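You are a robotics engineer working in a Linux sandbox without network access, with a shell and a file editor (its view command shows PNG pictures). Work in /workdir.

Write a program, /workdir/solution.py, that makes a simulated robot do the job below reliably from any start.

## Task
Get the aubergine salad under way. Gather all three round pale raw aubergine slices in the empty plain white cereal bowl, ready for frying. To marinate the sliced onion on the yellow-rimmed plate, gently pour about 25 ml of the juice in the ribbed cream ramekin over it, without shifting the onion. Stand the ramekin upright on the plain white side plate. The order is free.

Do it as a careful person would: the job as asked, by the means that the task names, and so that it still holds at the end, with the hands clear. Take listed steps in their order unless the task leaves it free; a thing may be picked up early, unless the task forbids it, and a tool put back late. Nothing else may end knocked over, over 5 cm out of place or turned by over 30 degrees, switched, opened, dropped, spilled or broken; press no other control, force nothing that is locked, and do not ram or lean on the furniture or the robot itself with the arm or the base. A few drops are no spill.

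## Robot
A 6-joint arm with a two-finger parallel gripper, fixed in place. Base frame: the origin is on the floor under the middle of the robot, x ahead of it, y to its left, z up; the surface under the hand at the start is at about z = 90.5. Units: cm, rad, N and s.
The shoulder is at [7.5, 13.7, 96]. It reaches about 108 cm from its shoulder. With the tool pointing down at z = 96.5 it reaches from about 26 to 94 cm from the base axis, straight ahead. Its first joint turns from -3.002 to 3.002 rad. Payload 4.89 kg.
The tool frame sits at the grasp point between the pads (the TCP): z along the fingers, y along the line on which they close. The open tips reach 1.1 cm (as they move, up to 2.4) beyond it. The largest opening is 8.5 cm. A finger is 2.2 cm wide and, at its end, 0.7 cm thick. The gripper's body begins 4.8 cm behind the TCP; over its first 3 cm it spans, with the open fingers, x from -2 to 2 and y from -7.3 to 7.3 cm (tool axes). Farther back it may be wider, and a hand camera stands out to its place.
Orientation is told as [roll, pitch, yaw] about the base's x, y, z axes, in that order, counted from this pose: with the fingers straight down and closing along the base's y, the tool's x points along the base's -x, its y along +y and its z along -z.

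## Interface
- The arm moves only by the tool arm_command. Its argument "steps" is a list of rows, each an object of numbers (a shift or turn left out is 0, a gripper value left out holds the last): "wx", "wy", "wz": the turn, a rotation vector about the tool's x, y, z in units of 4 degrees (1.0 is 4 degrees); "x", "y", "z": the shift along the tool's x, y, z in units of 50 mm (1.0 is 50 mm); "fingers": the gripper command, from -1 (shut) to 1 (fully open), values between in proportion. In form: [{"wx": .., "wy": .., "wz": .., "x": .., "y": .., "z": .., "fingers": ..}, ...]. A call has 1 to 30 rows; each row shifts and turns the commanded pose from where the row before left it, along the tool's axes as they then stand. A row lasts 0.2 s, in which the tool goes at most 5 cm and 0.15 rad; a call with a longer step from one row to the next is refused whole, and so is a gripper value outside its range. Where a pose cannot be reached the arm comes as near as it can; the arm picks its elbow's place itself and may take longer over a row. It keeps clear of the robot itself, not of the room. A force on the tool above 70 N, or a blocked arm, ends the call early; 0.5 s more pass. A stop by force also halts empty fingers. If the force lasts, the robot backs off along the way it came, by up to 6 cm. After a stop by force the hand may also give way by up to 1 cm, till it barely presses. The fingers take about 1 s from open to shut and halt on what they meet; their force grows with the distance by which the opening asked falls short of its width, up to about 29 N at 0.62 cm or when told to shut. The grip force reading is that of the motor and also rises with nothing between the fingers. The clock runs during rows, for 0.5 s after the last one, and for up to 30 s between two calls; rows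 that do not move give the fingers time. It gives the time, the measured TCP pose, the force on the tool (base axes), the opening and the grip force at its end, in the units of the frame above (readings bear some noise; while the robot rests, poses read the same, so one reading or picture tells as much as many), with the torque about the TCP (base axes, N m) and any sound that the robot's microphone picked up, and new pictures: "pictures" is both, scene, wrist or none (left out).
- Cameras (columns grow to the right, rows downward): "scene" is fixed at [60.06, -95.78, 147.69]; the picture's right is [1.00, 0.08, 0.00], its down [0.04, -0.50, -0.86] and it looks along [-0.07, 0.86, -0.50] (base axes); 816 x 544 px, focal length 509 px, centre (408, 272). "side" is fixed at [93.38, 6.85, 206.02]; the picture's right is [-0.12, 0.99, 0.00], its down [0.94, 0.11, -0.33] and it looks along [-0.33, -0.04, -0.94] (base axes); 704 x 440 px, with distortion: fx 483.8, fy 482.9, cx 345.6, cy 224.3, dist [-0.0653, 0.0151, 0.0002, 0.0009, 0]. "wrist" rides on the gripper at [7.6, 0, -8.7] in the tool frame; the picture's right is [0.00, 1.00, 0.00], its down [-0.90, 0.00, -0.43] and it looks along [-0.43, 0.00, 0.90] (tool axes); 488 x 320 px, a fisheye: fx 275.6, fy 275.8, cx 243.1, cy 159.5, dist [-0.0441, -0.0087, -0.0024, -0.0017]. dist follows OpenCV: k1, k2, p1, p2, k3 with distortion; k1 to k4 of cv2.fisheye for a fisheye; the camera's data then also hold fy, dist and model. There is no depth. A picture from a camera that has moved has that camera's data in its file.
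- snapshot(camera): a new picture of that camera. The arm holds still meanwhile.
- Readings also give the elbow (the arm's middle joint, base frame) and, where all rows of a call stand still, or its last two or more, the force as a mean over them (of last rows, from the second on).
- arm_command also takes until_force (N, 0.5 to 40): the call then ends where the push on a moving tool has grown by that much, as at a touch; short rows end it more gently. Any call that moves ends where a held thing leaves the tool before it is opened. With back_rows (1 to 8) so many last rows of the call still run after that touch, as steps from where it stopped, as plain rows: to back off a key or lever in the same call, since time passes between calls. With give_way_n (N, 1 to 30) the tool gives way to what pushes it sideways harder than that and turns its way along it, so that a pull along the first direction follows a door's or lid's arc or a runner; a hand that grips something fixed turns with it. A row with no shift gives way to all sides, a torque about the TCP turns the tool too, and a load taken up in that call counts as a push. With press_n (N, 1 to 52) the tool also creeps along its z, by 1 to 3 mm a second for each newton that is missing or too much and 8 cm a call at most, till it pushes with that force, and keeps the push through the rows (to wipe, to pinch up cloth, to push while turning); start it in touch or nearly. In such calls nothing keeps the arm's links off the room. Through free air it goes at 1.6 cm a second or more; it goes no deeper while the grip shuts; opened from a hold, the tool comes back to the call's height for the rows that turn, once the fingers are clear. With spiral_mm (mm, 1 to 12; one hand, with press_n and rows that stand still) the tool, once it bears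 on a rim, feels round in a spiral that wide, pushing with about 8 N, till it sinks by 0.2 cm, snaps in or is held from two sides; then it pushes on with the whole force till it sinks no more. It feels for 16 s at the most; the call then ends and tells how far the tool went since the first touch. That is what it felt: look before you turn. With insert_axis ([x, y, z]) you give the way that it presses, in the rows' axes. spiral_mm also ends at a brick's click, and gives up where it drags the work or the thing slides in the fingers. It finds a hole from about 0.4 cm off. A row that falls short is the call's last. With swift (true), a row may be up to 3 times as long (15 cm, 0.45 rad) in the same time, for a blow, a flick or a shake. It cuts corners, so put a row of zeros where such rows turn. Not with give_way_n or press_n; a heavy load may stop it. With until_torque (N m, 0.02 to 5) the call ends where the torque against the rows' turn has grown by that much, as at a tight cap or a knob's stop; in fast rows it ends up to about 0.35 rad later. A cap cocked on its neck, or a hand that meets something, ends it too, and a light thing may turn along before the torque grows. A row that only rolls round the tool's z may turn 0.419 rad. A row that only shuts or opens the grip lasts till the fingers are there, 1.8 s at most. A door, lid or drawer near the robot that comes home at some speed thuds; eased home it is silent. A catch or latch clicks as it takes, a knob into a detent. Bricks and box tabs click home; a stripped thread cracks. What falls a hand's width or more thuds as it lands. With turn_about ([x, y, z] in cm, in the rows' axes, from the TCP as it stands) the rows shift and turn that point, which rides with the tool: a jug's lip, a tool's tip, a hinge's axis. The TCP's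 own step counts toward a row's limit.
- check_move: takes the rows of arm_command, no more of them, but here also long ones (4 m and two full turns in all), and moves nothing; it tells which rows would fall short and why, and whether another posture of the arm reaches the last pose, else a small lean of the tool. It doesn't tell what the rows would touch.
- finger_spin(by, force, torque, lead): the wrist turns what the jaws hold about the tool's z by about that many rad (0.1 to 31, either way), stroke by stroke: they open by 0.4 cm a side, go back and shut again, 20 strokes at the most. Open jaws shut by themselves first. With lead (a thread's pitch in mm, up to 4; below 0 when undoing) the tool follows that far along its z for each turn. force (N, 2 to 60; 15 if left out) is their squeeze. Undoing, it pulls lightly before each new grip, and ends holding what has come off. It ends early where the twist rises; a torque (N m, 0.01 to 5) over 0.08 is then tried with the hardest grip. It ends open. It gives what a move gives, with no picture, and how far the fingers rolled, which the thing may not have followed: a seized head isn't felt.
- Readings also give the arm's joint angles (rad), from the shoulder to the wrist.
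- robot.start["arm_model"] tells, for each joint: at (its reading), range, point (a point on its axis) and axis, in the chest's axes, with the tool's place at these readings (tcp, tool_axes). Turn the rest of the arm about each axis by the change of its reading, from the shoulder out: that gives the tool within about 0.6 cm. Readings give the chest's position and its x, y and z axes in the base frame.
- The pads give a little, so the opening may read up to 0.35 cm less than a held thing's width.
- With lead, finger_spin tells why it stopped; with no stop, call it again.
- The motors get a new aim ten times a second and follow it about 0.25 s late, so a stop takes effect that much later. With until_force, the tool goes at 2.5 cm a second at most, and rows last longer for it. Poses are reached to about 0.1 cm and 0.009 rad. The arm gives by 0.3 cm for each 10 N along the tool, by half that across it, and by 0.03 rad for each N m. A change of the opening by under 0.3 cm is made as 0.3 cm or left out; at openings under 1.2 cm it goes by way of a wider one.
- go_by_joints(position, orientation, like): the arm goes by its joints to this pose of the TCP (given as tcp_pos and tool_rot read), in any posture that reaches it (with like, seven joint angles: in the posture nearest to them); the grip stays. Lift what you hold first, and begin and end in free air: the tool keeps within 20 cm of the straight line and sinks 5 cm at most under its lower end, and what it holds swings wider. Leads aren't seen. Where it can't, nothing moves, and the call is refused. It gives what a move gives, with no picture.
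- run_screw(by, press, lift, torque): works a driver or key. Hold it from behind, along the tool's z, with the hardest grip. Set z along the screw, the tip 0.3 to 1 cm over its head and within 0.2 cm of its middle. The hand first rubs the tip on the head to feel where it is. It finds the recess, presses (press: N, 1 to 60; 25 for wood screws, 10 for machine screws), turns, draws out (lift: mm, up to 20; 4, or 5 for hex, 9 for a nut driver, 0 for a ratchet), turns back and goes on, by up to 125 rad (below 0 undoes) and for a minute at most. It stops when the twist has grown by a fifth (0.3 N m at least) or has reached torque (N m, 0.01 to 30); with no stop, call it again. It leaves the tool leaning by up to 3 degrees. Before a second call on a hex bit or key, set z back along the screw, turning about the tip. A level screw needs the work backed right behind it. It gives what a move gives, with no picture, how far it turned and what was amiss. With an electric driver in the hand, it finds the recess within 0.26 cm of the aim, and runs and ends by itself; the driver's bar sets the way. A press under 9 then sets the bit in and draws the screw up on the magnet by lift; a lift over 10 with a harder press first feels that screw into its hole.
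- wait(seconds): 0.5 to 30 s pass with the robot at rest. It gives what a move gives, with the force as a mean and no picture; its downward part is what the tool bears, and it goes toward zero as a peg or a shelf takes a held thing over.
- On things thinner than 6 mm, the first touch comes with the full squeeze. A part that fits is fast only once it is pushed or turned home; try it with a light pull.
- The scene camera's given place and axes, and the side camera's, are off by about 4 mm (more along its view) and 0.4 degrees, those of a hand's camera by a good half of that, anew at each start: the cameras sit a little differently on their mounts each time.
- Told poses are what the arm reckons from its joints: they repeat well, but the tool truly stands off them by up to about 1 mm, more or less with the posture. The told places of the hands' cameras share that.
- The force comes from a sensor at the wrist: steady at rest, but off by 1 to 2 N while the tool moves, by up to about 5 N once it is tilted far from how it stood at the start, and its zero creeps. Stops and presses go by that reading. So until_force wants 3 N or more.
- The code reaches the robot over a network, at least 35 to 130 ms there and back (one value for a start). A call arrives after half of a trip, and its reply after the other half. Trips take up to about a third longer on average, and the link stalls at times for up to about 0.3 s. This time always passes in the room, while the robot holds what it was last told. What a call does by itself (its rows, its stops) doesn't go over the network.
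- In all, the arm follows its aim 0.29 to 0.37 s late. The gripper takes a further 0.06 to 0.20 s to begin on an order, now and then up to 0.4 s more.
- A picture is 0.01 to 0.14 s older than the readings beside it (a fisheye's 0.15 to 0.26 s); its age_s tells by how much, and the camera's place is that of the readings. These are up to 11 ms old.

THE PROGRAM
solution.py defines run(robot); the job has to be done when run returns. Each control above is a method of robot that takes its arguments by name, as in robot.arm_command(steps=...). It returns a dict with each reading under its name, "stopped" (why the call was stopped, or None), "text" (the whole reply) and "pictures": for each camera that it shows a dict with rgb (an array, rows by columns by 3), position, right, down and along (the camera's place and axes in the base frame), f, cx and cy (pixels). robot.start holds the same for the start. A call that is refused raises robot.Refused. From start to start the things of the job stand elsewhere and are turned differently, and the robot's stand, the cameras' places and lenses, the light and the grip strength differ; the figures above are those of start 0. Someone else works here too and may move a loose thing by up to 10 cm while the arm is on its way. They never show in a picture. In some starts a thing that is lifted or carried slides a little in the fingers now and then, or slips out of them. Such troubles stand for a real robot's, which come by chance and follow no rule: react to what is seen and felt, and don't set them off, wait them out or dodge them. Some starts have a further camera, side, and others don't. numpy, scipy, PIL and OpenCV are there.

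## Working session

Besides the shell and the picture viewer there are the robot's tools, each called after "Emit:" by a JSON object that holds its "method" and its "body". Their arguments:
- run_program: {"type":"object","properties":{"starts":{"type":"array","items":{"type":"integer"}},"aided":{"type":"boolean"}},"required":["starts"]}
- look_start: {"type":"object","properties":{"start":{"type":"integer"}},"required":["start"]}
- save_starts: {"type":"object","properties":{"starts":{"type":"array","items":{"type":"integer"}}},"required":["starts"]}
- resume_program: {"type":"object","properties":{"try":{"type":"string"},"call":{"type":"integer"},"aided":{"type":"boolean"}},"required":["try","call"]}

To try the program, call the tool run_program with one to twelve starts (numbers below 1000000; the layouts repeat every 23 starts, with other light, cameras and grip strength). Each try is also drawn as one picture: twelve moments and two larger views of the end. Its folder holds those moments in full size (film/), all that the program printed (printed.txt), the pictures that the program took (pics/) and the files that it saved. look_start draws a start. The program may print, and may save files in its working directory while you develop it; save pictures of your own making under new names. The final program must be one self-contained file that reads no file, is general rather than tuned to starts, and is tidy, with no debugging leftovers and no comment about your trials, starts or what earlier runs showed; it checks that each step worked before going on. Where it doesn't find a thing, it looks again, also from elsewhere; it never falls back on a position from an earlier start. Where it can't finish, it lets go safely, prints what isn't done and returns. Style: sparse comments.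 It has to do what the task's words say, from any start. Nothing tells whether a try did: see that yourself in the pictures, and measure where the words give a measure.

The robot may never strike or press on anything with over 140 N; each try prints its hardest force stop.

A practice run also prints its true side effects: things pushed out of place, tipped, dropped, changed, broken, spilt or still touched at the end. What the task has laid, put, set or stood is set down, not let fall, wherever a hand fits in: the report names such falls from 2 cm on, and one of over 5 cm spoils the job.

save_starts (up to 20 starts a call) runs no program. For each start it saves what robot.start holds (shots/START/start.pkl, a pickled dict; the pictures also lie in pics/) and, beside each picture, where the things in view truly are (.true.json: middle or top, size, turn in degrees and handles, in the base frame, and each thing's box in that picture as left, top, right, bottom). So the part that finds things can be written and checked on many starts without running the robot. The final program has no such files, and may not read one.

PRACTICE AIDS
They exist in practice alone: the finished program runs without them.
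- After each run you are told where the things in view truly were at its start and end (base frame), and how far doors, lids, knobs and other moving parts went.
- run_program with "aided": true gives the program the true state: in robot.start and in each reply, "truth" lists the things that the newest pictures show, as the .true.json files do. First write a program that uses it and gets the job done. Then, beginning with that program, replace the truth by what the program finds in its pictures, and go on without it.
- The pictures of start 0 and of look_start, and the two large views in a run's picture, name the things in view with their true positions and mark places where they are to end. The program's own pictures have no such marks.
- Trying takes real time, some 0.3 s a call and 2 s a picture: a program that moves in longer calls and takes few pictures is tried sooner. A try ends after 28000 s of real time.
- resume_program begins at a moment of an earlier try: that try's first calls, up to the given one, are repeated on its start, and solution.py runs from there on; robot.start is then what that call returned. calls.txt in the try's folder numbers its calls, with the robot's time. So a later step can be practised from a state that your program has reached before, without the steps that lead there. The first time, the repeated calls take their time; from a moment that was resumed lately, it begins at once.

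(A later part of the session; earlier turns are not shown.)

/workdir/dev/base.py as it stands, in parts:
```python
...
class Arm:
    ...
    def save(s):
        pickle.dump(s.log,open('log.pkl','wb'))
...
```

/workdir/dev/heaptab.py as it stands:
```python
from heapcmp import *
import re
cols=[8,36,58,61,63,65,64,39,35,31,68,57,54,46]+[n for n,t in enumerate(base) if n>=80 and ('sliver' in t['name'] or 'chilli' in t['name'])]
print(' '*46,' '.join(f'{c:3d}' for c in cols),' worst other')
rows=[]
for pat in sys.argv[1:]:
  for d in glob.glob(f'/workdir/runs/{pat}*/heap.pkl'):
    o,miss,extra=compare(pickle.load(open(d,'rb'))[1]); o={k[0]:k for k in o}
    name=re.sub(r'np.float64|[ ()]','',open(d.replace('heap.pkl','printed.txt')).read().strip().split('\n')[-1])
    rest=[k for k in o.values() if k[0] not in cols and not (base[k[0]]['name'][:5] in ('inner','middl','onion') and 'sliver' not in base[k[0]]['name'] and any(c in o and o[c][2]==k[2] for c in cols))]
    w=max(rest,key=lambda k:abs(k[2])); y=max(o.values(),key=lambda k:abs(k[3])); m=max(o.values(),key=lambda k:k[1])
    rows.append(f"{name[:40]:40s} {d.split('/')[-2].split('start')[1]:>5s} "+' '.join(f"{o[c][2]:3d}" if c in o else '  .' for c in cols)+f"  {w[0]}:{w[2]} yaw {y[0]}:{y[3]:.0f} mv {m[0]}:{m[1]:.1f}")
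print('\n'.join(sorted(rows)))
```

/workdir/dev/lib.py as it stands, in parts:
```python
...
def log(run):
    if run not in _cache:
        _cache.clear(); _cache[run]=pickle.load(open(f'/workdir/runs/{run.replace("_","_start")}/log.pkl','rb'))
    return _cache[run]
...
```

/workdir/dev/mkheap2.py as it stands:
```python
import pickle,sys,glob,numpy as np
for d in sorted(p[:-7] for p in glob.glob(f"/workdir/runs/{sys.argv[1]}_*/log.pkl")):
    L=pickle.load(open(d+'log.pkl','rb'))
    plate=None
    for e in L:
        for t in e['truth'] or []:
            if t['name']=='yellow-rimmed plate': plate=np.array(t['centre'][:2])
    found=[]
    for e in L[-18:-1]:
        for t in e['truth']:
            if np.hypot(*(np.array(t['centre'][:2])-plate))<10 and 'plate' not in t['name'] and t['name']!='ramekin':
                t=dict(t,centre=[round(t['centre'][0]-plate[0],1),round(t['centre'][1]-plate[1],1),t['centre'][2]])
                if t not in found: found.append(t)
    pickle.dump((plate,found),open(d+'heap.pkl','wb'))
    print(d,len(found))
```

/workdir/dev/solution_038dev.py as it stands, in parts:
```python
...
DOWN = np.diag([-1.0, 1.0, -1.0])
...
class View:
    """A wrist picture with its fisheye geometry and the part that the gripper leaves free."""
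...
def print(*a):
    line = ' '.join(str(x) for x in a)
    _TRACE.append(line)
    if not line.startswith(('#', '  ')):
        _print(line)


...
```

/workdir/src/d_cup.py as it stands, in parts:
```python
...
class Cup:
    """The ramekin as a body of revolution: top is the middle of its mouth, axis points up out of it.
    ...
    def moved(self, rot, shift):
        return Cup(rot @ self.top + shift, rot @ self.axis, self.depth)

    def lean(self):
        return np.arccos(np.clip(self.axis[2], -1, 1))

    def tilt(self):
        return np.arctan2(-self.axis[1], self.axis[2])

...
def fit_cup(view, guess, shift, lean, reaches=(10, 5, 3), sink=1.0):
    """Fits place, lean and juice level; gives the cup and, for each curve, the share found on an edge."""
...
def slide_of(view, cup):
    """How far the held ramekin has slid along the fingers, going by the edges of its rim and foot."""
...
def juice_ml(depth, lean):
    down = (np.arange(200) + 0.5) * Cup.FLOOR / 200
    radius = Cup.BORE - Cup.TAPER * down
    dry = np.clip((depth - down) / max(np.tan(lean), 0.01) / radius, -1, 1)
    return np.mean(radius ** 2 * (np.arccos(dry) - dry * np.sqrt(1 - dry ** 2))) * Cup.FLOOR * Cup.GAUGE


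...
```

Emit:
{"method": "run_program", "body": {"starts": [0,1,2,3,4,5,6,7,8,9,10,11], "aided": true}}

```text
start 0: the program ran to its end; ended at 111 s after 79 calls; force stops 0; side effects: none; picture: runs/050_start0/film.png
truly, at the start (base frame, cm): raw aubergine slice middle [46.2, 21.0, 90.8], turned 56.0 degrees; cereal bowl middle [52.8, 42.7, 93.9], turned -66.0 degrees; raw aubergine slice middle [64.9, 11.7, 90.8], turned -143.0 degrees; raw aubergine slice middle [46.7, 6.7, 90.8], turned -112.0 degrees; ramekin middle [58.5, 21.8, 92.8], turned 179.0 degrees; yellow-rimmed plate middle [82.8, 2.8, 91.8], turned -90.0 degrees; side plate middle [54.1, -40.0, 91.5], turned 138.0 degrees
truly, at the end (base frame, cm): raw aubergine slice middle [46.2, 21.0, 90.8], turned 56.0 degrees; cereal bowl middle [52.8, 42.7, 93.9], turned -66.0 degrees; raw aubergine slice middle [64.9, 11.7, 90.8], turned -143.0 degrees; raw aubergine slice middle [46.7, 6.7, 90.8], turned -112.0 degrees; ramekin middle [58.6, 21.7, 92.8], turned 179.0 degrees; yellow-rimmed plate middle [82.8, 2.8, 91.8], turned -90.0 degrees; side plate middle [54.1, -40.0, 91.5], turned 138.0 degrees
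(0.7, -3.7, 6.0, 0.3) _ 24

start 1: the program ran to its end; ended at 111 s after 79 calls; force stops 0; side effects: none; picture: runs/050_start1/film.png
truly, at the start (base frame, cm): raw aubergine slice middle [54.2, 20.2, 90.8], turned -61.0 degrees; cereal bowl middle [62.0, 41.8, 93.9], turned -75.0 degrees; raw aubergine slice middle [43.9, 29.5, 90.8], turned 87.0 degrees; raw aubergine slice middle [39.6, 15.6, 90.8], turned 34.0 degrees; ramekin middle [43.1, 4.1, 92.8], turned 27.0 degrees; yellow-rimmed plate middle [77.8, 2.8, 91.8], turned -90.0 degrees; side plate middle [49.7, -24.1, 91.5], turned 100.0 degrees; onion sliver middle [72.0, 3.0, 91.7], turned 69.0 degrees; inner onion layer middle [72.5, 0.1, 92.0], turned -48.0 degrees; middle onion layer middle [72.7, 0.1, 91.9], turned -48.0 degrees; outer onion layer middle [72.0, 1.7, 91.5], turned -35.0 degrees; outer onion layer middle [73.1, 3.9, 92.0], turned 100.0 degrees; outer onion layer middle [73.0, 0.2, 91.9], turned -48.0 degrees; outer onion layer middle [73.6, -2.0, 91.5], turned 126.0 degrees; red onion piece middle [74.3, 5.5, 92.1], turned -123.0 degrees; onion heart middle [75.9, 2.5, 92.8], turned -64.0 degrees
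truly, at the end (base frame, cm): raw aubergine slice middle [54.2, 20.2, 90.8], turned -61.0 degrees; cereal bowl middle [62.0, 41.8, 93.9], turned -75.0 degrees; raw aubergine slice middle [43.9, 29.5, 90.8], turned 87.0 degrees; raw aubergine slice middle [39.6, 15.6, 90.8], turned 34.0 degrees; ramekin middle [43.2, 4.2, 92.8], turned 26.0 degrees; yellow-rimmed plate middle [77.8, 2.8, 91.8], turned -90.0 degrees; side plate middle [49.7, -24.1, 91.5], turned 100.0 degrees
(0.7, -3.7, 6.0, 0.3) _ 28

start 2: the program ran to its end; ended at 133 s after 99 calls; force stops 0; side effects: none; picture: runs/050_start2/film.png
truly, at the start (base frame, cm): raw aubergine slice middle [47.7, 7.6, 90.8], turned 119.0 degrees; cereal bowl middle [48.1, 57.0, 93.9], turned 175.0 degrees; raw aubergine slice middle [55.8, 11.5, 90.8], turned -129.0 degrees; raw aubergine slice middle [44.9, 32.0, 90.8], turned -30.0 degrees; ramekin middle [63.3, -6.8, 92.8], turned -105.0 degrees; yellow-rimmed plate middle [82.8, 2.8, 91.8], turned -90.0 degrees; side plate middle [53.8, -28.6, 91.5], turned 113.0 degrees; inner onion layer middle [77.5, 0.1, 92.0], turned -48.0 degrees; outer onion layer middle [78.1, 3.9, 92.0], turned 100.0 degrees; outer onion layer middle [77.0, 1.7, 91.5], turned -35.0 degrees; middle onion layer middle [77.7, 0.1, 91.9], turned -48.0 degrees; outer onion layer middle [78.0, 0.2, 91.9], turned -48.0 degrees; outer onion layer middle [78.6, -2.0, 91.5], turned 126.0 degrees; red onion piece middle [79.3, 5.5, 92.1], turned -123.0 degrees; inner onion layer middle [79.9, 6.8, 92.1], turned -47.0 degrees; outer onion layer middle [80.4, -0.7, 92.1], turned 41.0 degrees
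truly, at the end (base frame, cm): raw aubergine slice middle [47.7, 7.6, 90.8], turned 119.0 degrees; cereal bowl middle [48.1, 57.0, 93.9], turned 175.0 degrees; raw aubergine slice middle [55.8, 11.5, 90.8], turned -129.0 degrees; raw aubergine slice middle [44.9, 32.0, 90.8], turned -30.0 degrees; ramekin middle [63.4, -7.0, 92.8], turned -101.0 degrees; yellow-rimmed plate middle [82.8, 2.8, 91.8], turned -90.0 degrees; side plate middle [53.8, -28.6, 91.5], turned 113.0 degrees
The ramekin slid in the fingers; taking it anew.
(0.7, -3.7, 6.0, 0.3) _ 24

start 3: the program ran to its end; ended at 142 s after 99 calls; force stops 0; side effects: none; picture: runs/050_start3/film.png
truly, at the start (base frame, cm): raw aubergine slice middle [39.6, 28.0, 90.8], turned 49.0 degrees; cereal bowl middle [57.9, 41.4, 93.9], turned -72.0 degrees; raw aubergine slice middle [58.1, 4.4, 90.8], turned 160.0 degrees; raw aubergine slice middle [42.8, 16.9, 90.8], turned 163.0 degrees; ramekin middle [45.0, 0.4, 92.8], turned 151.0 degrees; yellow-rimmed plate middle [77.8, 2.8, 91.8], turned -90.0 degrees; side plate middle [49.2, -35.6, 91.5], turned 8.0 degrees
truly, at the end (base frame, cm): raw aubergine slice middle [39.6, 28.0, 90.8], turned 49.0 degrees; cereal bowl middle [57.9, 41.4, 93.9], turned -72.0 degrees; raw aubergine slice middle [58.1, 4.4, 90.8], turned 160.0 degrees; raw aubergine slice middle [42.8, 16.9, 90.8], turned 163.0 degrees; ramekin middle [45.4, 0.3, 92.8], turned 159.0 degrees; yellow-rimmed plate middle [77.8, 2.8, 91.8], turned -90.0 degrees; side plate middle [49.2, -35.6, 91.5], turned 8.0 degrees
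The ramekin slid in the fingers; taking it anew.
(0.7, -3.7, 6.0, 0.3) _ 28

start 4: the program ran to its end; ended at 113 s after 79 calls; force stops 0; side effects: none; picture: runs/050_start4/film.png
truly, at the start (base frame, cm): raw aubergine slice middle [60.6, 12.9, 90.8], turned -79.0 degrees; cereal bowl middle [58.7, 35.8, 93.9], turned 4.0 degrees; raw aubergine slice middle [44.4, 6.0, 90.8], turned 2.0 degrees; raw aubergine slice middle [62.5, 21.8, 90.8], turned 124.0 degrees; ramekin middle [55.4, 2.2, 92.8], turned -38.0 degrees; yellow-rimmed plate middle [82.8, 2.8, 91.8], turned -90.0 degrees; side plate middle [49.8, -33.0, 91.5], turned -94.0 degrees; teaspoon middle [80.0, -26.5, 91.2], turned 3.0 degrees; tongs middle [83.7, -32.6, 92.0], turned -2.0 degrees
truly, at the end (base frame, cm): raw aubergine slice middle [60.6, 12.9, 90.8], turned -79.0 degrees; cereal bowl middle [58.7, 35.8, 93.9], turned 4.0 degrees; raw aubergine slice middle [44.4, 6.0, 90.8], turned 2.0 degrees; raw aubergine slice middle [62.5, 21.8, 90.8], turned 124.0 degrees; ramekin middle [55.5, 2.1, 92.8], turned -31.0 degrees; yellow-rimmed plate middle [82.8, 2.8, 91.8], turned -90.0 degrees; side plate middle [49.8, -33.0, 91.5], turned -94.0 degrees
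(0.7, -3.7, 6.0, 0.3) _ 27

start 5: the program ran to its end; ended at 111 s after 79 calls; force stops 0; side effects: none; picture: runs/050_start5/film.png
truly, at the start (base frame, cm): raw aubergine slice middle [62.9, 24.1, 90.8], turned -105.0 degrees; cereal bowl middle [55.7, 46.8, 93.9], turned -86.0 degrees; raw aubergine slice middle [51.5, 28.6, 90.8], turned 65.0 degrees; raw aubergine slice middle [51.3, 13.1, 90.8], turned -41.0 degrees; ramekin middle [57.3, -0.1, 92.8], turned 116.0 degrees; yellow-rimmed plate middle [82.8, 2.8, 91.8], turned -90.0 degrees; side plate middle [52.8, -36.8, 91.5], turned -74.0 degrees
truly, at the end (base frame, cm): raw aubergine slice middle [62.9, 24.1, 90.8], turned -105.0 degrees; cereal bowl middle [55.7, 46.8, 93.9], turned -86.0 degrees; raw aubergine slice middle [51.5, 28.6, 90.8], turned 65.0 degrees; raw aubergine slice middle [51.3, 13.1, 90.8], turned -41.0 degrees; ramekin middle [57.3, -0.1, 92.8], turned 113.0 degrees; yellow-rimmed plate middle [82.8, 2.8, 91.8], turned -90.0 degrees; side plate middle [52.8, -36.8, 91.5], turned -74.0 degrees
(0.7, -3.7, 6.0, 0.3) _ 24

start 6: the program ran to its end; ended at 109 s after 79 calls; force stops 0; side effects: none; picture: runs/050_start6/film.png
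truly, at the start (base frame, cm): raw aubergine slice middle [60.1, 22.4, 90.8], turned 72.0 degrees; cereal bowl middle [52.6, 43.8, 93.9], turned 160.0 degrees; raw aubergine slice middle [67.4, 23.3, 90.8], turned -2.0 degrees; raw aubergine slice middle [45.5, 23.0, 90.8], turned -70.0 degrees; ramekin middle [58.5, 0.2, 92.8], turned 2.0 degrees; yellow-rimmed plate middle [82.8, -2.2, 91.8], turned -90.0 degrees; side plate middle [55.7, -20.6, 91.5], turned -88.0 degrees; outer onion layer middle [78.1, -1.1, 92.0], turned 100.0 degrees; outer onion layer middle [77.0, -3.3, 91.5], turned -35.0 degrees; middle onion layer middle [77.7, -4.9, 91.9], turned -48.0 degrees; outer onion layer middle [78.0, -4.8, 91.9], turned -48.0 degrees; red onion piece middle [79.3, 0.5, 92.1], turned -123.0 degrees; inner onion layer middle [79.9, 1.7, 92.1], turned -48.0 degrees; middle onion layer middle [80.0, 1.8, 92.1], turned -47.0 degrees; outer onion layer middle [80.2, 1.9, 92.2], turned -47.0 degrees; inner onion layer middle [81.2, -2.5, 92.8], turned -64.0 degrees
truly, at the end (base frame, cm): raw aubergine slice middle [60.1, 22.4, 90.8], turned 72.0 degrees; cereal bowl middle [52.6, 43.8, 93.9], turned 160.0 degrees; raw aubergine slice middle [67.4, 23.3, 90.8], turned -2.0 degrees; raw aubergine slice middle [45.5, 23.0, 90.8], turned -70.0 degrees; ramekin middle [58.5, 0.2, 92.8], turned 2.0 degrees; yellow-rimmed plate middle [82.8, -2.2, 91.8], turned -90.0 degrees; side plate middle [55.7, -20.6, 91.5], turned -88.0 degrees
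(0.7, -3.7, 6.0, 0.3) _ 25

start 7: the program ran to its end; ended at 109 s after 79 calls; force stops 0; side effects: none; picture: runs/050_start7/film.png
truly, at the start (base frame, cm): raw aubergine slice middle [60.6, 24.3, 90.8], turned -64.0 degrees; cereal bowl middle [58.3, 46.6, 93.9], turned 172.0 degrees; raw aubergine slice middle [45.0, 25.1, 90.8], turned -100.0 degrees; raw aubergine slice middle [48.3, 33.5, 90.8], turned -95.0 degrees; ramekin middle [52.0, 9.2, 92.8], turned -151.0 degrees; yellow-rimmed plate middle [77.8, 7.8, 91.8], turned -90.0 degrees; side plate middle [51.5, -35.3, 91.5], turned 165.0 degrees
truly, at the end (base frame, cm): raw aubergine slice middle [60.6, 24.3, 90.8], turned -64.0 degrees; cereal bowl middle [58.3, 46.6, 93.9], turned 172.0 degrees; raw aubergine slice middle [45.0, 25.1, 90.8], turned -100.0 degrees; raw aubergine slice middle [48.3, 33.5, 90.8], turned -95.0 degrees; ramekin middle [52.1, 9.1, 92.8], turned -155.0 degrees; yellow-rimmed plate middle [77.8, 7.8, 91.8], turned -90.0 degrees; side plate middle [51.5, -35.3, 91.5], turned 165.0 degrees
(0.7, -3.7, 6.0, 0.3) _ 27

start 8: the program ran to its end; ended at 112 s after 79 calls; force stops 0; side effects: none; picture: runs/050_start8/film.png
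truly, at the start (base frame, cm): raw aubergine slice middle [49.2, 35.3, 90.8], turned 42.0 degrees; cereal bowl middle [65.9, 43.9, 93.9], turned 47.0 degrees; raw aubergine slice middle [46.1, 0.0, 90.8], turned 142.0 degrees; raw aubergine slice middle [48.3, 11.2, 90.8], turned 17.0 degrees; ramekin middle [59.2, -1.6, 92.8], turned -122.0 degrees; yellow-rimmed plate middle [82.8, 2.8, 91.8], turned -90.0 degrees; side plate middle [56.9, -38.0, 91.5], turned 167.0 degrees
truly, at the end (base frame, cm): raw aubergine slice middle [49.2, 35.3, 90.8], turned 42.0 degrees; cereal bowl middle [65.9, 43.9, 93.9], turned 47.0 degrees; raw aubergine slice middle [46.1, 0.0, 90.8], turned 142.0 degrees; raw aubergine slice middle [48.3, 11.2, 90.8], turned 17.0 degrees; ramekin middle [59.3, -1.6, 92.8], turned -121.0 degrees; yellow-rimmed plate middle [82.8, 2.8, 91.8], turned -90.0 degrees; side plate middle [56.9, -38.0, 91.5], turned 167.0 degrees
(0.7, -3.7, 6.0, 0.3) _ 23

start 9: the program ran to its end; ended at 115 s after 79 calls; force stops 0; side effects: none; picture: runs/050_start9/film.png
truly, at the start (base frame, cm): raw aubergine slice middle [40.9, 29.3, 90.8], turned 76.0 degrees; cereal bowl middle [45.2, 45.4, 93.9], turned -8.0 degrees; raw aubergine slice middle [57.3, 18.7, 90.8], turned 101.0 degrees; raw aubergine slice middle [59.7, 39.8, 90.8], turned -63.0 degrees; ramekin middle [45.3, 5.8, 92.8], turned 48.0 degrees; yellow-rimmed plate middle [77.8, 7.8, 91.8], turned -90.0 degrees; side plate middle [50.5, -27.4, 91.5], turned 84.0 degrees
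truly, at the end (base frame, cm): raw aubergine slice middle [40.9, 29.3, 90.8], turned 76.0 degrees; cereal bowl middle [45.2, 45.4, 93.9], turned -8.0 degrees; raw aubergine slice middle [57.3, 18.7, 90.8], turned 101.0 degrees; raw aubergine slice middle [59.7, 39.8, 90.8], turned -63.0 degrees; ramekin middle [45.3, 5.7, 92.8], turned 51.0 degrees; yellow-rimmed plate middle [77.8, 7.8, 91.8], turned -90.0 degrees; side plate middle [50.5, -27.4, 91.5], turned 84.0 degrees
(0.7, -3.7, 6.0, 0.3) _ 26

start 10: the program ran to its end; ended at 113 s after 79 calls; force stops 0; side effects: none; picture: runs/050_start10/film.png
truly, at the start (base frame, cm): raw aubergine slice middle [54.6, 16.8, 90.8], turned 175.0 degrees; cereal bowl middle [47.1, 44.0, 93.9], turned 132.0 degrees; raw aubergine slice middle [50.2, 8.8, 90.8], turned -133.0 degrees; raw aubergine slice middle [43.8, 18.1, 90.8], turned 121.0 degrees; ramekin middle [47.2, -19.2, 92.8], turned -80.0 degrees; yellow-rimmed plate middle [77.8, -2.2, 91.8], turned -90.0 degrees; side plate middle [50.2, -38.4, 91.5], turned 167.0 degrees; outer onion layer middle [73.1, -1.1, 92.0], turned 100.0 degrees; outer onion layer middle [72.0, -3.3, 91.5], turned -35.0 degrees; outer onion layer middle [73.0, -4.8, 91.9], turned -48.0 degrees; red onion piece middle [74.3, 0.5, 92.1], turned -123.0 degrees; onion heart middle [74.6, 1.7, 92.0], turned -48.0 degrees; inner onion layer middle [74.9, 1.8, 92.1], turned -47.0 degrees; middle onion layer middle [75.0, 1.8, 92.1], turned -47.0 degrees; outer onion layer middle [75.2, 1.9, 92.2], turned -47.0 degrees; inner onion layer middle [76.2, -2.5, 92.8], turned -64.0 degrees
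truly, at the end (base frame, cm): raw aubergine slice middle [54.6, 16.8, 90.8], turned 175.0 degrees; cereal bowl middle [47.1, 44.0, 93.9], turned 132.0 degrees; raw aubergine slice middle [50.2, 8.8, 90.8], turned -133.0 degrees; raw aubergine slice middle [43.8, 18.1, 90.8], turned 121.0 degrees; ramekin middle [47.3, -19.2, 92.8], turned -79.0 degrees; yellow-rimmed plate middle [77.8, -2.2, 91.8], turned -90.0 degrees; side plate middle [50.2, -38.4, 91.5], turned 167.0 degrees
(0.7, -3.7, 6.0, 0.3) _ 26

start 11: the program ran to its end; ended at 176 s after 117 calls; force stops 0; side effects: none; picture: runs/050_start11/film.png
truly, at the start (base frame, cm): raw aubergine slice middle [60.6, 9.7, 90.8], turned -133.0 degrees; cereal bowl middle [56.4, 40.2, 93.9], turned -92.0 degrees; raw aubergine slice middle [61.4, 22.6, 90.8], turned 11.0 degrees; raw aubergine slice middle [46.3, 25.0, 90.8], turned -85.0 degrees; ramekin middle [43.9, 1.3, 92.8], turned 64.0 degrees; yellow-rimmed plate middle [77.8, 2.8, 91.8], turned -90.0 degrees; side plate middle [46.9, -24.2, 91.5], turned 129.0 degrees
truly, at the end (base frame, cm): raw aubergine slice middle [60.6, 9.7, 90.8], turned -133.0 degrees; cereal bowl middle [56.4, 40.2, 93.9], turned -92.0 degrees; raw aubergine slice middle [61.4, 22.6, 90.8], turned 11.0 degrees; raw aubergine slice middle [46.3, 25.0, 90.8], turned -85.0 degrees; ramekin middle [44.3, 1.4, 92.8], turned 81.0 degrees; yellow-rimmed plate middle [77.8, 2.8, 91.8], turned -90.0 degrees; side plate middle [46.9, -24.2, 91.5], turned 129.0 degrees
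The ramekin slid in the fingers; taking it anew.
(0.7, -3.7, 6.0, 0.3) _ 27
```

```bash
cd /workdir/dev; python3 mkheap2.py 050 >/dev/null; python3 heaptab.py 050; grep "poured" ../runs/050_*/trace.txt | cut -c9-130
```

```text
                                                 8  36  58  61  63  65  64  39  35  31  68  57  54  46  82  91  95  96 102  worst other
0.7,-3.7,6.0,0.3_23                          8  -9  -1  -1   1   1   9  -1  -5   .   0  -1   0   1   0   0  -1  -2  -1   .  19:-7 yaw 19:-3 mv 36:0.2
0.7,-3.7,6.0,0.3_24                          0  -9  -1  -1  -1   2   9  -1  -6   .  -1  -1   .   1   0   0  -1  -9  -2   .  19:-9 yaw 19:-3 mv 38:0.2
0.7,-3.7,6.0,0.3_24                          2 -11  -1  -1   1   1   9  -1   .   .   0  -1   .   1   0   0   0  -2  -1   .  19:-8 yaw 19:-3 mv 8:0.2
0.7,-3.7,6.0,0.3_24                          5 -10  -1  -1   0   2   9  -1  -6   .  -1  -1   0   1   0   0  -8  -7  -2   .  19:-9 yaw 39:-4 mv 38:0.2
0.7,-3.7,6.0,0.3_25                          6  -9  -1  -1   1   1   9  -1  -4   .   0  -1   0   1   0   0   0  -2  -1   .  19:-8 yaw 39:4 mv 36:0.2
0.7,-3.7,6.0,0.3_26                          9 -17  -1  -1  -1   2   9  -1  -9   .   0  -1   0   1   0  -1   7  -5  -2   .  19:-9 yaw 20:-4 mv 36:0.3
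0.7,-3.7,6.0,0.3_26                         10 -15  -1  -1   1   1   9  -1  -3   .   0  -1   0   1   0   0  10 -18  -3   .  19:-9 yaw 95:-5 mv 8:0.3
0.7,-3.7,6.0,0.3_27                          4 -10  -1  -1   1   1   9  -1  -6   1   0  -1   .   1  -1   0   1  -3  -2   .  19:-7 yaw 35:-19 mv 35:0.4
0.7,-3.7,6.0,0.3_27                          7  -8  -1  -1   1   1   9  -1  -4   .   0  -1   .   1   0   0   0  -2  -1   .  19:-9 yaw 19:-3 mv 36:0.2
0.7,-3.7,6.0,0.3_27                         11 -16   9  12   9   5   8  -2  -8   1  -1  -1   0   1  -1  -1   8  -8  -2   .  0:-11 yaw 36:7 mv 37:1.0
0.7,-3.7,6.0,0.3_28                          1 -14  -1  -1   1   1  58  -2  -9   1   0  -3   .   1  -1   0   1 -19  -5   .  19:-9 yaw 65:-19 mv 65:0.6
0.7,-3.7,6.0,0.3_28                          3  -9  -1  -1   1   2   9  -1 -12   .  -5  -1   .   1   0  -1  -8  -7  -2   .  19:-9 yaw 19:-3 mv 24:0.4
050_start0/trace.txt:  poured 24.274721128678884 tilt 41.772778985550495 error -0.26751516652393065
050_start1/trace.txt:  poured 28.01356084315173 tilt 41.090404341657106 error -1.3758791420941807
050_start10/trace.txt:  poured 26.116909418260263 tilt 45.82515889221009 error -1.2521603212237675
050_start11/trace.txt:  poured 21.281847420587297 tilt 45.890789958831775 error 1.1742008944069704
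050_start11/trace.txt:  poured 26.55112282182933 tilt 47.38069617013916 error -0.32401950259368095
050_start2/trace.txt:  poured 23.791652166189124 tilt 42.179726064358604 error -0.03239659893686785
050_start3/trace.txt:  poured 27.859217904795024 tilt 40.05241375000939 error -1.5367726626443476
050_start4/trace.txt:  poured 27.157417055533493 tilt 39.303704879669084 error -1.183190022331987
050_start5/trace.txt:  poured 23.981308626590135 tilt 40.419629573575655 error 0.05104244034962261
050_start6/trace.txt:  poured 25.35729715656862 tilt 39.42115054606376 error -0.05536553732544815
050_start7/trace.txt:  poured 26.859383309998016 tilt 41.595556782583344 error -1.4488662116359527
050_start8/trace.txt:  poured 22.948774456978292 tilt 40.1120862163757 error 0.6173034534277855
050_start9/trace.txt:  poured 25.566025127373685 tilt 38.57049247759523 error -0.5542774391042252
```

```bash
cd /workdir/dev; cat t27.py; cat lib.py; grep -n "measure\|pour\|slide" ../runs/050_start11/trace.txt | cut -c1-220; python3 - <<'EOF'
import pickle
L=pickle.load(open('/workdir/runs/050_start11/log.pkl','rb'))
for e in L[:14]:
    print(e['tag'],e['who'],[t for t in e['truth'] if t['name']=='ramekin'])
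EOF
```

```text
import glob,re,numpy as np,sys
def nums(s): return [float(x) for x in re.findall(r'-?\d+\.?\d*(?:e-?\d+)?',s)]
rows=[]
for d in sorted(glob.glob('runs/*/trace.txt')):
    run=int(d[5:8])
    if run not in (24,26,35,38) and run<39: continue
    L=[l for l in open(d) if l.startswith('  ')]
    st=me=None
    for l in L:
        if l.startswith('  standing'): st=nums(l)
        elif l.startswith('  measure'):
            prev,me=me,nums(l)
        elif l.startswith('  poured'):
            p=nums(l)
            rows.append((run,int(d.split('start')[1].split('/')[0]),prev[-1],me[-1],p[0],p[1],p[2],st[3],st[4],prev[3],prev[4],me[4],prev[1],st[2]))
            break
R=np.array(rows)
np.set_printoptions(suppress=True,linewidth=160,precision=2)
print('run start before after poured tilt err sx sy hx hy hy2 ty topz'); print(R)
for runs in ((24,26),(35,38),(24,26,35,38)):
    S=R[np.isin(R[:,0],runs)]
    y=S[:,6]
    for cols in ([],[2],[8],[10],[2,8],[2,8,10],[2,10],[2,8,10,12]):
        X=np.c_[S[:,0]<30,S[:,0]>30,S[:,cols]-S[:,cols].mean(0)].astype(float)
        b=np.linalg.lstsq(X,y,rcond=None)[0]
        print(runs,cols,b.round(3),'sd',np.sqrt(np.sum((y-X@b)**2)/(len(y)-np.linalg.matrix_rank(X))).round(2))
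import pickle,glob,numpy as np
np.set_printoptions(linewidth=200, precision=2, suppress=True)
exec(''.join(open(f).read() for f in sorted(glob.glob('/workdir/src/*.py'))))
_cache={}
def log(run):
    if run not in _cache:
        _cache.clear(); _cache[run]=pickle.load(open(f'/workdir/runs/{run.replace("_","_start")}/log.pkl','rb'))
    return _cache[run]
def view_of(e):
    st=e['state']
    return View(e['pic'],np.array(st['tcp_pos']),Rotation.from_euler('xyz',st['tool_rot']).as_matrix()@DOWN,st['gripper_width'])
14:#12 t16.7 pour_portion>measure_juice>travel n2 p[44.17, 5.5, 97.42] r[-0.018, -0.004, 0.0] F[0.1, -0.3, -2.7] w0.66 g35.4  
15:#15 pic 2 pour_portion>measure_juice>look
16:  slide -0.4 hold 1.91
17:  measure [-0.26 -4.05  0.65] [-0.23 -4.  ] 2.584 [0.97 0.79 1.   0.97] 61.12821588243382
18:#16 t21.9 pour_portion>pour>hover>travel n9 p[44.14, 5.48, 103.93] r[-0.018, -0.004, 0.0] F[-0.6, 0.1, -2.7] w0.66 g35.6  
19:#17 t26.9 pour_portion>pour>hover>travel n22 p[78.21, 7.12, 103.68] r[-0.066, -0.003, -0.002] F[0.0, -0.3, -2.9] w0.66 g35.7  
20:#18 t28.2 pour_portion>pour>hover>travel n3 p[78.23, 7.22, 101.41] r[-0.075, -0.002, -0.002] F[0.2, -0.6, -1.9] w0.66 g35.6  
21:#20 pic 3 pour_portion>pour>hover>look>look
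22:  slide 0.3 hold 2.09
24:#21 t33.0 pour_portion>pour>tip n15 p[78.54, 3.91, 104.69] r[0.436, -0.007, 0.002] F[0.7, -0.4, -2.2] w0.66 g35.9  
25:#23 pic 4 pour_portion>pour>look>look
26:  slide 0.4 hold 2.09
28:#24 t40.9 pour_portion>pour>tip n30 p[78.56, 2.45, 105.56] r[0.594, -0.002, 0.0] F[1.5, -0.5, -2.1] w0.66 g35.3  
29:#25 t47.1 pour_portion>pour>tip n28 p[78.48, 0.96, 106.0] r[0.733, 0.0, -0.002] F[1.4, 0.0, -1.4] w0.66 g35.8  
30:#27 t53.1 pour_portion>pour>tip n19 p[78.53, 7.5, 101.8] r[-0.07, -0.003, 0.0] F[-0.1, -0.5, -1.5] w0.66 g35.6  
31:#28 t54.3 pour_portion>measure_juice>travel n3 p[78.53, 7.51, 103.88] r[-0.07, -0.003, 0.0] F[0.4, -0.4, -2.9] w0.66 g35.5  
32:#29 t59.4 pour_portion>measure_juice>travel n22 p[43.86, 5.43, 103.85] r[-0.07, -0.003, 0.0] F[0.9, -0.2, -2.8] w0.59 g35.1  
33:#30 t61.6 pour_portion>measure_juice>travel n8 p[43.91, 5.5, 97.61] r[-0.07, -0.003, 0.0] F[0.3, -0.6, -2.4] w0.59 g34.8  
34:#33 pic 5 pour_portion>measure_juice>look
35:  slide 0.1 hold 1.69
36:  measure [-0.21 -4.03  1.02] [-1.65 -3.67] 2.998 [0.97 0.85 1.   0.88] 39.846368461846524
37:  poured 21.281847420587297 tilt 45.890789958831775 error 1.1742008944069704
38:#34 t66.6 pour_portion>pour>hover>travel n8 p[43.85, 5.5, 103.91] r[-0.07, -0.003, 0.0] F[0.1, -0.8, -2.7] w0.59 g34.9  
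39:#35 t71.6 pour_portion>pour>hover>travel n22 p[78.52, 7.43, 103.98] r[-0.07, -0.033, 0.0] F[0.1, -0.6, -2.1] w0.56 g34.4  
40:#36 t72.9 pour_portion>pour>hover>travel n3 p[78.59, 7.38, 101.73] r[-0.063, -0.033, 0.0] F[-0.1, -0.5, -1.5] w0.56 g35.7  
41:#38 pic 6 pour_portion>pour>hover>look>look
42:  slide 0.1 hold 1.69
44:#39 t78.7 pour_portion>pour>tip n20 p[78.68, 2.14, 105.63] r[0.63, -0.019, -0.019] F[1.5, -0.9, -2.3] w0.56 g34.7  
45:#41 pic 7 pour_portion>pour>look>look
46:  slide 0.3 hold 1.69
48:#42 t85.7 pour_portion>pour>tip n26 p[78.55, 0.86, 105.99] r[0.763, -0.017, -0.023] F[1.2, -0.6, -2.2] w0.56 g34.8  
49:#44 t91.7 pour_portion>pour>tip n19 p[78.59, 7.26, 101.78] r[-0.061, -0.033, 0.009] F[0.4, -1.1, -1.4] w0.56 g34.8  
50:#45 t92.9 pour_portion>measure_juice>travel n3 p[78.52, 7.21, 103.81] r[-0.063, -0.031, 0.009] F[-0.1, -0.9, -2.8] w0.56 g34.6  
51:#46 t97.9 pour_portion>measure_juice>travel n22 p[43.9, 5.66, 103.94] r[-0.063, -0.028, 0.0] F[0.6, -0.1, -2.0] w0.56 g35.1  
52:#47 t100.2 pour_portion>measure_juice>travel n8 p[43.95, 5.46, 97.64] r[-0.063, -0.028, 0.0] F[0.1, -0.7, -1.7] w0.56 g35.0  
53:#50 pic 8 pour_portion>measure_juice>look
54:  slide 0.2 hold 1.69
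55:  measure [-0.28 -4.01  1.29] [-1.48 -3.77] 3.102 [0.97 0.86 1.   0.93] 34.57709306060449
56:  poured 26.55112282182933 tilt 47.38069617013916 error -0.32401950259368095
57:#51 t103.8 pour_portion>set_down n2 p[43.94, 5.46, 97.36] r[-0.063, -0.028, 0.0] F[0.2, -0.3, -2.1] w0.56 g34.6  
58:#52 t107.3 pour_portion>set_down n25 p[43.95, 5.49, 96.2] r[-0.068, -0.031, 0.0] F[-0.6, -0.7, -2.1] w0.56 g34.2 STOP stopped in row 15: the force on the tool changed by as much as was asked; the commanded pose now li
59:#54 pic 9 pour_portion>set_down>look>look
60:  slide 0.05 hold 1.43
62:#55 t110.1 pour_portion>set_down n3 p[43.95, 5.49, 96.2] r[-0.068, -0.031, 0.0] F[0.0, -0.5, 0.4] w2.42 g0.0  
63:#56 t112.8 pour_portion>set_down n10 p[44.01, 5.47, 102.53] r[-0.068, -0.031, 0.0] F[0.5, -0.5, -0.2] w2.42 g0.1  
66:#57 t113.8 pour_portion>take_ramekin>hover>travel n2 p[44.32, 5.57, 102.64] r[-0.005, 0.004, 0.0] F[-0.3, -0.6, -0.5] w2.42 g0.0  
67:#59 pic 10 pour_portion>take_ramekin>hover>look>look
70:#60 t116.1 pour_portion>take_ramekin n2 p[44.18, 5.6, 101.05] r[0.007, 0.0, 0.0] F[0.1, -0.2, 0.8] w2.42 g0.0  
71:#61 t117.9 pour_portion>take_ramekin n6 p[44.34, 5.55, 98.36] r[-0.002, -0.003, 0.0] F[0.4, -0.7, 0.0] w2.42 g0.1  
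72:#63 pic 11 pour_portion>take_ramekin>look>look
74:#64 t120.2 pour_portion>take_ramekin n2 p[44.33, 5.55, 98.37] r[-0.002, -0.003, 0.0] F[0.3, -0.6, 0.1] w2.42 g0.1  
75:#65 t123.2 pour_portion>take_ramekin n12 p[44.31, 5.63, 94.99] r[-0.002, -0.002, 0.0] F[0.9, -0.4, 0.1] w2.42 g0.1  
76:#66 t124.8 pour_portion>take_ramekin n3 p[44.26, 5.58, 95.1] r[-0.008, 0.007, -0.007] F[-1.4, 1.1, 3.6] w0.66 g35.8  
77:#67 t126.9 pour_portion>take_ramekin n7 p[44.31, 5.65, 96.74] r[0.004, 0.003, -0.003] F[0.6, -0.8, -2.6] w0.63 g35.8  
78:#68 t127.9 pour_portion>measure_juice>travel n2 p[44.29, 5.54, 96.89] r[-0.016, 0.009, 0.005] F[0.5, -0.5, -2.5] w0.63 g35.2  
79:#71 pic 12 pour_portion>measure_juice>look
80:  slide -0.4 hold 2.45
81:  measure [-0.35 -4.    0.04] [ 0.15 -2.57] 3.135 [1.   0.79 1.   0.91] 32.94329865327422
85:  slide 0.05 hold 2.59
hover take_ramekin>hover>look>look [{'name': 'ramekin', 'centre': [43.9, 1.3, 92.8], 'size': [9.0, 8.8, 4.6], 'yaw': 64.0, 'tilt': 0, 'foot_top_z': [90.5, 95.1]}]
take_ramekin take_ramekin>look>look [{'name': 'ramekin', 'centre': [43.9, 1.3, 92.8], 'size': [9.0, 8.8, 4.6], 'yaw': 64.0, 'tilt': 0, 'foot_top_z': [90.5, 95.1]}]
measure_juice pour_portion>measure_juice>look [{'name': 'ramekin', 'centre': [44.1, 1.4, 94.5], 'size': [9.0, 8.8, 4.6], 'yaw': 67.0, 'tilt': 3, 'foot_top_z': [92.0, 97.1]}]
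hover pour_portion>pour>hover>look>look [{'name': 'ramekin', 'centre': [78.2, 3.0, 98.4], 'size': [9.0, 8.8, 4.6], 'yaw': 67.0, 'tilt': 0, 'foot_top_z': [96.1, 100.8]}]
pour pour_portion>pour>look>look [{'name': 'ramekin', 'centre': [78.5, 1.7, 100.1], 'size': [9.0, 8.8, 4.6], 'yaw': 65.0, 'tilt': 29, 'foot_top_z': [95.2, 104.9]}]
measure_juice pour_portion>measure_juice>look [{'name': 'ramekin', 'centre': [43.8, 1.3, 94.6], 'size': [9.0, 8.8, 4.6], 'yaw': 72.0, 'tilt': 1, 'foot_top_z': [92.2, 97.0]}]
hover pour_portion>pour>hover>look>look [{'name': 'ramekin', 'centre': [78.7, 3.2, 98.4], 'size': [9.0, 8.8, 4.6], 'yaw': 75.0, 'tilt': 1, 'foot_top_z': [96.0, 100.8]}]
pour pour_portion>pour>look>look [{'name': 'ramekin', 'centre': [78.7, 1.1, 100.3], 'size': [9.0, 8.8, 4.6], 'yaw': 71.0, 'tilt': 40, 'foot_top_z': [95.1, 105.6]}]
measure_juice pour_portion>measure_juice>look [{'name': 'ramekin', 'centre': [44.0, 1.3, 94.3], 'size': [9.0, 8.8, 4.6], 'yaw': 75.0, 'tilt': 1, 'foot_top_z': [91.9, 96.7]}]
set_down pour_portion>set_down>look>look [{'name': 'ramekin', 'centre': [44.0, 1.3, 92.9], 'size': [9.0, 8.8, 4.6], 'yaw': 75.0, 'tilt': 1, 'foot_top_z': [90.5, 95.2]}]
hover pour_portion>take_ramekin>hover>look>look [{'name': 'ramekin', 'centre': [44.0, 1.3, 92.8], 'size': [9.0, 8.8, 4.6], 'yaw': 76.0, 'tilt': 0, 'foot_top_z': [90.5, 95.1]}]
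take_ramekin pour_portion>take_ramekin>look>look [{'name': 'ramekin', 'centre': [44.0, 1.3, 92.8], 'size': [9.0, 8.8, 4.6], 'yaw': 76.0, 'tilt': 0, 'foot_top_z': [90.5, 95.1]}]
measure_juice pour_portion>measure_juice>look [{'name': 'ramekin', 'centre': [44.3, 1.5, 94.6], 'size': [9.0, 8.8, 4.6], 'yaw': 81.0, 'tilt': 1, 'foot_top_z': [92.2, 97.0]}]
set_down set_down>look>look [{'name': 'ramekin', 'centre': [44.3, 1.4, 92.8], 'size': [9.0, 8.8, 4.6], 'yaw': 81.0, 'tilt': 0, 'foot_top_z': [90.5, 95.2]}]
```

```bash
cd /workdir/dev; cat > t34.py <<'EOF'
from lib import *
import re,sys
from multiprocessing import Pool
def nums(s): return [float(x) for x in re.findall(r'-?\d+\.?\d*(?:e-?\d+)?',s)]
def one(d):
    run=int(d.split('/')[-2][:3]); start=int(d.split('start')[1].split('/')[0])
    eye=0; me=None; pic=None; slid=0
    for l in open(d):
        if l.startswith('  standing'): eye=np.clip(eye+nums(l)[2]-95.1,-.9,.9)
        elif l.startswith('  measure'):
            if pic is None: me=nums(l); mpic=lastpic
            else: after=nums(l)
        elif ' pic ' in l:
            lastpic=int(l.split()[2])
            if 'pour>look' in l and pic is None: pic=lastpic; e0=eye
        elif l.startswith('  poured') and pic is not None:
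            p=nums(l); break
    else: return None
    L=pickle.load(open(d.replace('trace.txt','log.pkl'),'rb'))
    e=L[pic]; st=e['state']; rot=Rotation.from_euler('xyz',st['tool_rot']).as_matrix()@DOWN; tcp=np.array(st['tcp_pos'])
    v=View(e['pic'],tcp,rot,st['gripper_width'],e0)
    a=np.radians(me[3:5]); known=Cup(me[:3],[a[0],a[1],-np.sqrt(1-a@a)],me[5]).moved(rot,tcp)
    s=slide_of(v,known)
    if s>0.33: known.top+=s*rot[:,2]
    known.depth=brentq(lambda dd:juice_ml(dd,known.lean())-me[-1],0,6)
    c,h=fit_cup(v,known,0.5,0.1)
    c2,h2=fit_cup(v,known,0.3,0.003)
    return [run,start,me[-1],p[0],p[1],p[2],np.degrees(known.tilt()),np.degrees(c.tilt()-known.tilt()),juice_ml(c.depth,c.lean())-me[-1],juice_ml(c2.depth,c2.lean())-me[-1],*h,s,after[4]-me[4]]
ds=[d for d in sorted(glob.glob('/workdir/runs/*/trace.txt')) if int(d.split('/')[-2][:3]) in (24,26,38,49,50)]
with Pool(2) as P: R=np.array([r for r in P.map(one,ds) if r])
np.save('t34.npy',R)
print('run start before poured tilt err  ktilt dtilt dml dml2 hits.. slide daxis'); print(R)
EOF
time python3 t34.py
```

```text
run start before poured tilt err  ktilt dtilt dml dml2 hits.. slide daxis
[[  24.     52.     61.71   22.16   43.27    0.03   28.77    0.72    5.9     9.76    0.81    0.47    0.96    0.32   -0.     -0.1 ]
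 [  24.     53.     60.63   20.22   44.07    1.24   29.06   -0.71    2.67    1.07    0.65    1.      0.93    0.23    0.05   -0.5 ]
 [  24.     54.     70.01   21.56   39.63    0.26   25.77   -0.61   18.12   17.27    0.54    1.      0.96    0.47    0.1    -0.33]
 [  24.     55.     75.14   27.85   37.69   -2.16   24.4     1.1    13.02   15.21    0.73    0.72    0.92    0.37    0.4    -1.44]
 [  24.     56.     86.99   26.23   33.8    -1.21   21.6    -0.12   13.42   13.17    0.57    0.9     0.92    0.36   -0.1    -1.53]
 [  24.     57.     67.72   21.18   40.63    0.48   26.65    0.58    8.79   11.21    0.77    0.95    0.92    0.25    0.1     0.2 ]
 [  24.     58.     71.49   18.74   38.72    0.97   25.37   -0.09   33.73   33.67    0.64    1.      1.      0.2     0.3    -0.1 ]
 [  24.     59.     62.64   22.77   43.19    0.1    28.18    0.13    3.26    3.3     0.49    0.67    0.93    0.3     0.1    -0.05]
 [  24.     60.     80.05   23.01   36.26    0.03   23.37    1.61   -3.99   -1.25    0.76    0.65    0.93    0.47    0.15   -0.26]
 [  24.     61.     69.69   23.56   39.99   -0.33   26.     -0.96   22.38   20.58    0.68    0.84    0.92    0.45    0.15   -0.35]
 [  24.     62.     64.17   19.64   41.97    0.98   27.88   -0.68   26.96   24.27    0.78    0.78    0.93    0.43    0.05   -0.03]
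 [  24.     63.     76.97   23.77   37.35   -0.23   24.34    0.11   19.78   15.17    0.68    0.89    0.92    0.29    0.2    -0.48]
 [  26.   1001.     80.65   21.77   36.07    0.45   23.35   -1.73    2.08   -0.13    0.32    0.67    0.92    0.31   -0.     -0.32]
 [  26.     64.     71.17   23.7    39.47   -0.3    25.78    0.14   -1.82   -1.28    0.55    1.      1.      0.26    0.15   -0.83]
 [  26.     65.     85.23   22.56   34.39   -0.02   22.18   -1.39    1.38    0.12    0.72    0.95    0.88    0.5    -0.15    0.05]
 [  26.     66.     65.55   24.45   41.84   -0.68   27.05    1.46   -3.96   -3.8     0.7     0.95    0.96    0.45    0.3    -1.31]
 [  26.     67.     77.1    26.17   37.     -1.41   23.94    0.65    2.87    2.38    0.49    0.95    0.96    0.47    0.35   -0.46]
 [  26.     68.     81.39   22.2    35.65    0.13   22.93    0.81    7.23   10.99    0.71    0.47    0.93    0.41    0.2    -0.34]
 [  26.     69.     80.85   26.62   35.99   -1.21   23.11   -0.09    4.91    4.84    0.63    0.89    0.93    0.41    0.1    -0.22]
 [  26.     70.     84.85   23.87   34.77   -0.17   21.82    0.27   -6.17   -6.02    0.64    0.94    1.      0.81    0.15    0.35]
 [  26.     71.     78.7    18.93   36.6     1.27   23.49   -0.08   16.     16.14    0.61    1.      0.93    0.33    0.15   -0.3 ]
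 [  26.     72.     83.19   22.03   34.93    0.04   22.38    0.41   12.16   13.5     0.7     1.      0.88    0.31    0.2    -0.25]
 [  26.     73.     68.63   23.73   40.41   -0.43   26.55   -2.17   -5.01    1.21    0.21    1.      1.      0.34   -0.     -0.27]
 [  26.     74.     77.87   20.05   36.87    0.9    23.93   -1.67    1.45    0.4     0.74    0.85    0.96    0.66    0.1     0.3 ]
 [  38.     75.     76.19   24.31   39.43    1.36   25.33    0.79    8.36   11.42    0.86    0.67    0.93    0.47    0.45    0.03]
 [  38.     76.     72.96   24.06   40.43    1.23   26.5     0.29   -1.87   -1.55    0.55    0.8     0.92    0.41    0.05    0.11]
 [  38.     77.     78.72   23.87   37.82    0.83   24.76    0.88    8.26   11.42    0.79    0.94    0.96    0.52    0.35   -0.51]
 [  38.     78.     61.01   21.85   45.59    2.17   29.95   -1.02    1.04   -1.07    0.38    0.89    0.82    0.4     0.05   -0.59]
 [  38.     79.     68.52   22.66   42.22    1.78   27.43    0.43    0.07   -0.1     0.47    0.63    0.92    0.38    0.15   -0.52]
 [  38.     80.     84.29   21.82   36.25    1.77   23.29    0.53    7.9     9.98    0.67    1.      1.      0.57    0.15   -0.1 ]
 [  38.     81.     59.95   20.83   46.15    2.71   30.34   -0.74   -1.9    -2.75    0.42    0.72    0.85    0.35   -0.     -0.32]
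 [  38.     82.     82.82   28.5    36.72   -0.46   24.11    1.89    1.55    1.42    0.78    0.5     0.93    0.46    0.1    -0.19]
 [  38.     83.     72.68   25.39   40.44    0.59   26.35    0.01   -1.29   -0.31    0.38    0.84    0.92    0.4     0.1    -0.19]
 [  38.     84.     81.12   23.87   37.07    0.91   24.29    0.27    4.1     4.89    0.62    0.42    0.96    0.53   -0.     -0.11]
 [  38.     85.     71.25   23.58   41.12    1.43   26.8     0.24    4.24    5.13    0.53    0.63    0.92    0.39    0.05    0.15]
 [  38.     86.     83.01   24.77   36.31    0.48   23.87    1.39    1.13    1.09    0.7     0.72    1.      0.69    0.2    -0.51]
 [  49.      0.     68.93   24.46   42.19   -0.18   26.49   -3.05   11.38   21.17    0.31    0.95    0.67    0.33   -0.     -0.06]
 [  49.      1.     72.04   27.28   40.59   -1.64   25.41   -0.94   21.28   17.39    0.67    0.85    0.77    0.4     0.4    -3.57]
 [  49.     10.     61.83   23.7    45.46   -0.19   29.19   -0.58   31.42   32.24    0.59    0.88    0.77    0.25    0.15   -0.67]
 [  49.     11.     60.74   20.75   46.23    1.59   29.22   -2.23   32.04   26.83    0.74    0.89    0.81    0.25    0.2     0.26]
 [  49.      2.     67.64   21.03   42.96    1.61   26.98   -2.1    -1.14  -10.22    0.25    0.74    0.62    0.39    0.05   -0.46]
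 [  49.      3.     74.35   24.59   39.7    -0.23   24.63   -0.35    8.78    7.22    0.47    0.94    0.85    0.28    0.15   -0.92]
 [  49.      4.     75.66   26.23   39.15   -0.93   24.48   -0.57   -4.75   -2.13    0.24    1.      0.93    0.39    0.25    0.1 ]
 [  49.      5.     72.53   23.69   40.1    -0.24   25.49   -0.84  -13.08  -11.87    0.35    0.9     0.81    0.38    0.15    0.  ]
 [  49.      6.     76.25   27.36   38.93   -1.38   24.32    0.43   -1.06   -0.22    0.37    0.89    0.89    0.42    0.4    -0.52]
 [  49.      7.     69.54   25.89   41.74   -1.02   26.15    2.35    1.41   -0.49    0.45    0.53    0.88    0.63    0.4    -0.58]
 [  49.      8.     74.38   23.92   39.78    0.15   24.93    0.15   20.84   20.94    0.47    0.89    0.93    0.53   -0.05   -0.32]
 [  49.      9.     77.62   23.63   38.38    0.22   23.88    0.4    24.44   24.5     0.76    1.      0.93    0.36   -0.1    -1.03]
 [  50.      0.     69.42   24.27   41.77   -0.27   26.36   -1.43   16.42   17.4     0.66    0.74    0.65    0.6    -0.05   -0.29]
 [  50.      1.     72.28   28.01   41.09   -1.38   25.1     0.5    11.71   14.04    0.69    0.84    0.54    0.42    0.5    -0.14]
 [  50.     10.     61.75   26.12   45.83   -1.25   29.1     0.46   27.25   33.7     0.66    0.94    0.64    0.25    0.15   -0.39]
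 [  50.     11.     61.13   21.28   45.89    1.17   29.1    -1.78   27.54   25.82    0.61    0.83    0.56    0.5     0.4     0.33]
 [  50.      2.     68.58   23.79   42.18   -0.03   26.71   -1.84   22.77   15.43    0.28    0.83    0.7     0.56    0.1    -3.05]
 [  50.      3.     73.96   27.86   40.05   -1.54   24.87    0.66    3.93    4.6     0.34    0.95    0.63    0.64    0.75   -2.36]
 [  50.      4.     75.67   27.16   39.3    -1.18   24.52   -0.43    3.94    3.95    0.55    0.95    0.93    0.32   -0.      0.24]
 [  50.      5.     72.75   23.98   40.42    0.05   25.29   -2.22   -2.95  -10.51    0.37    0.95    0.7     0.24    0.05   -0.03]
 [  50.      6.     76.18   25.36   39.42   -0.06   24.41   -0.12    2.59    2.26    0.4     0.79    0.86    0.37    0.25   -0.11]
 [  50.      7.     69.95   26.86   41.6    -1.45   25.96   -5.07    2.9    10.03    0.32    0.83    0.3     0.47   -0.15   -0.13]
 [  50.      8.     73.72   22.95   40.11    0.62   24.69   -0.46   27.34   26.05    0.51    0.94    0.86    0.46   -0.     -0.04]
 [  50.      9.     77.21   25.57   38.57   -0.55   23.96   -0.11   24.99   25.57    0.75    0.94    0.68    0.36    0.05   -0.55]]
real	0m9.188s
user	0m15.041s
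sys	0m1.057s
```

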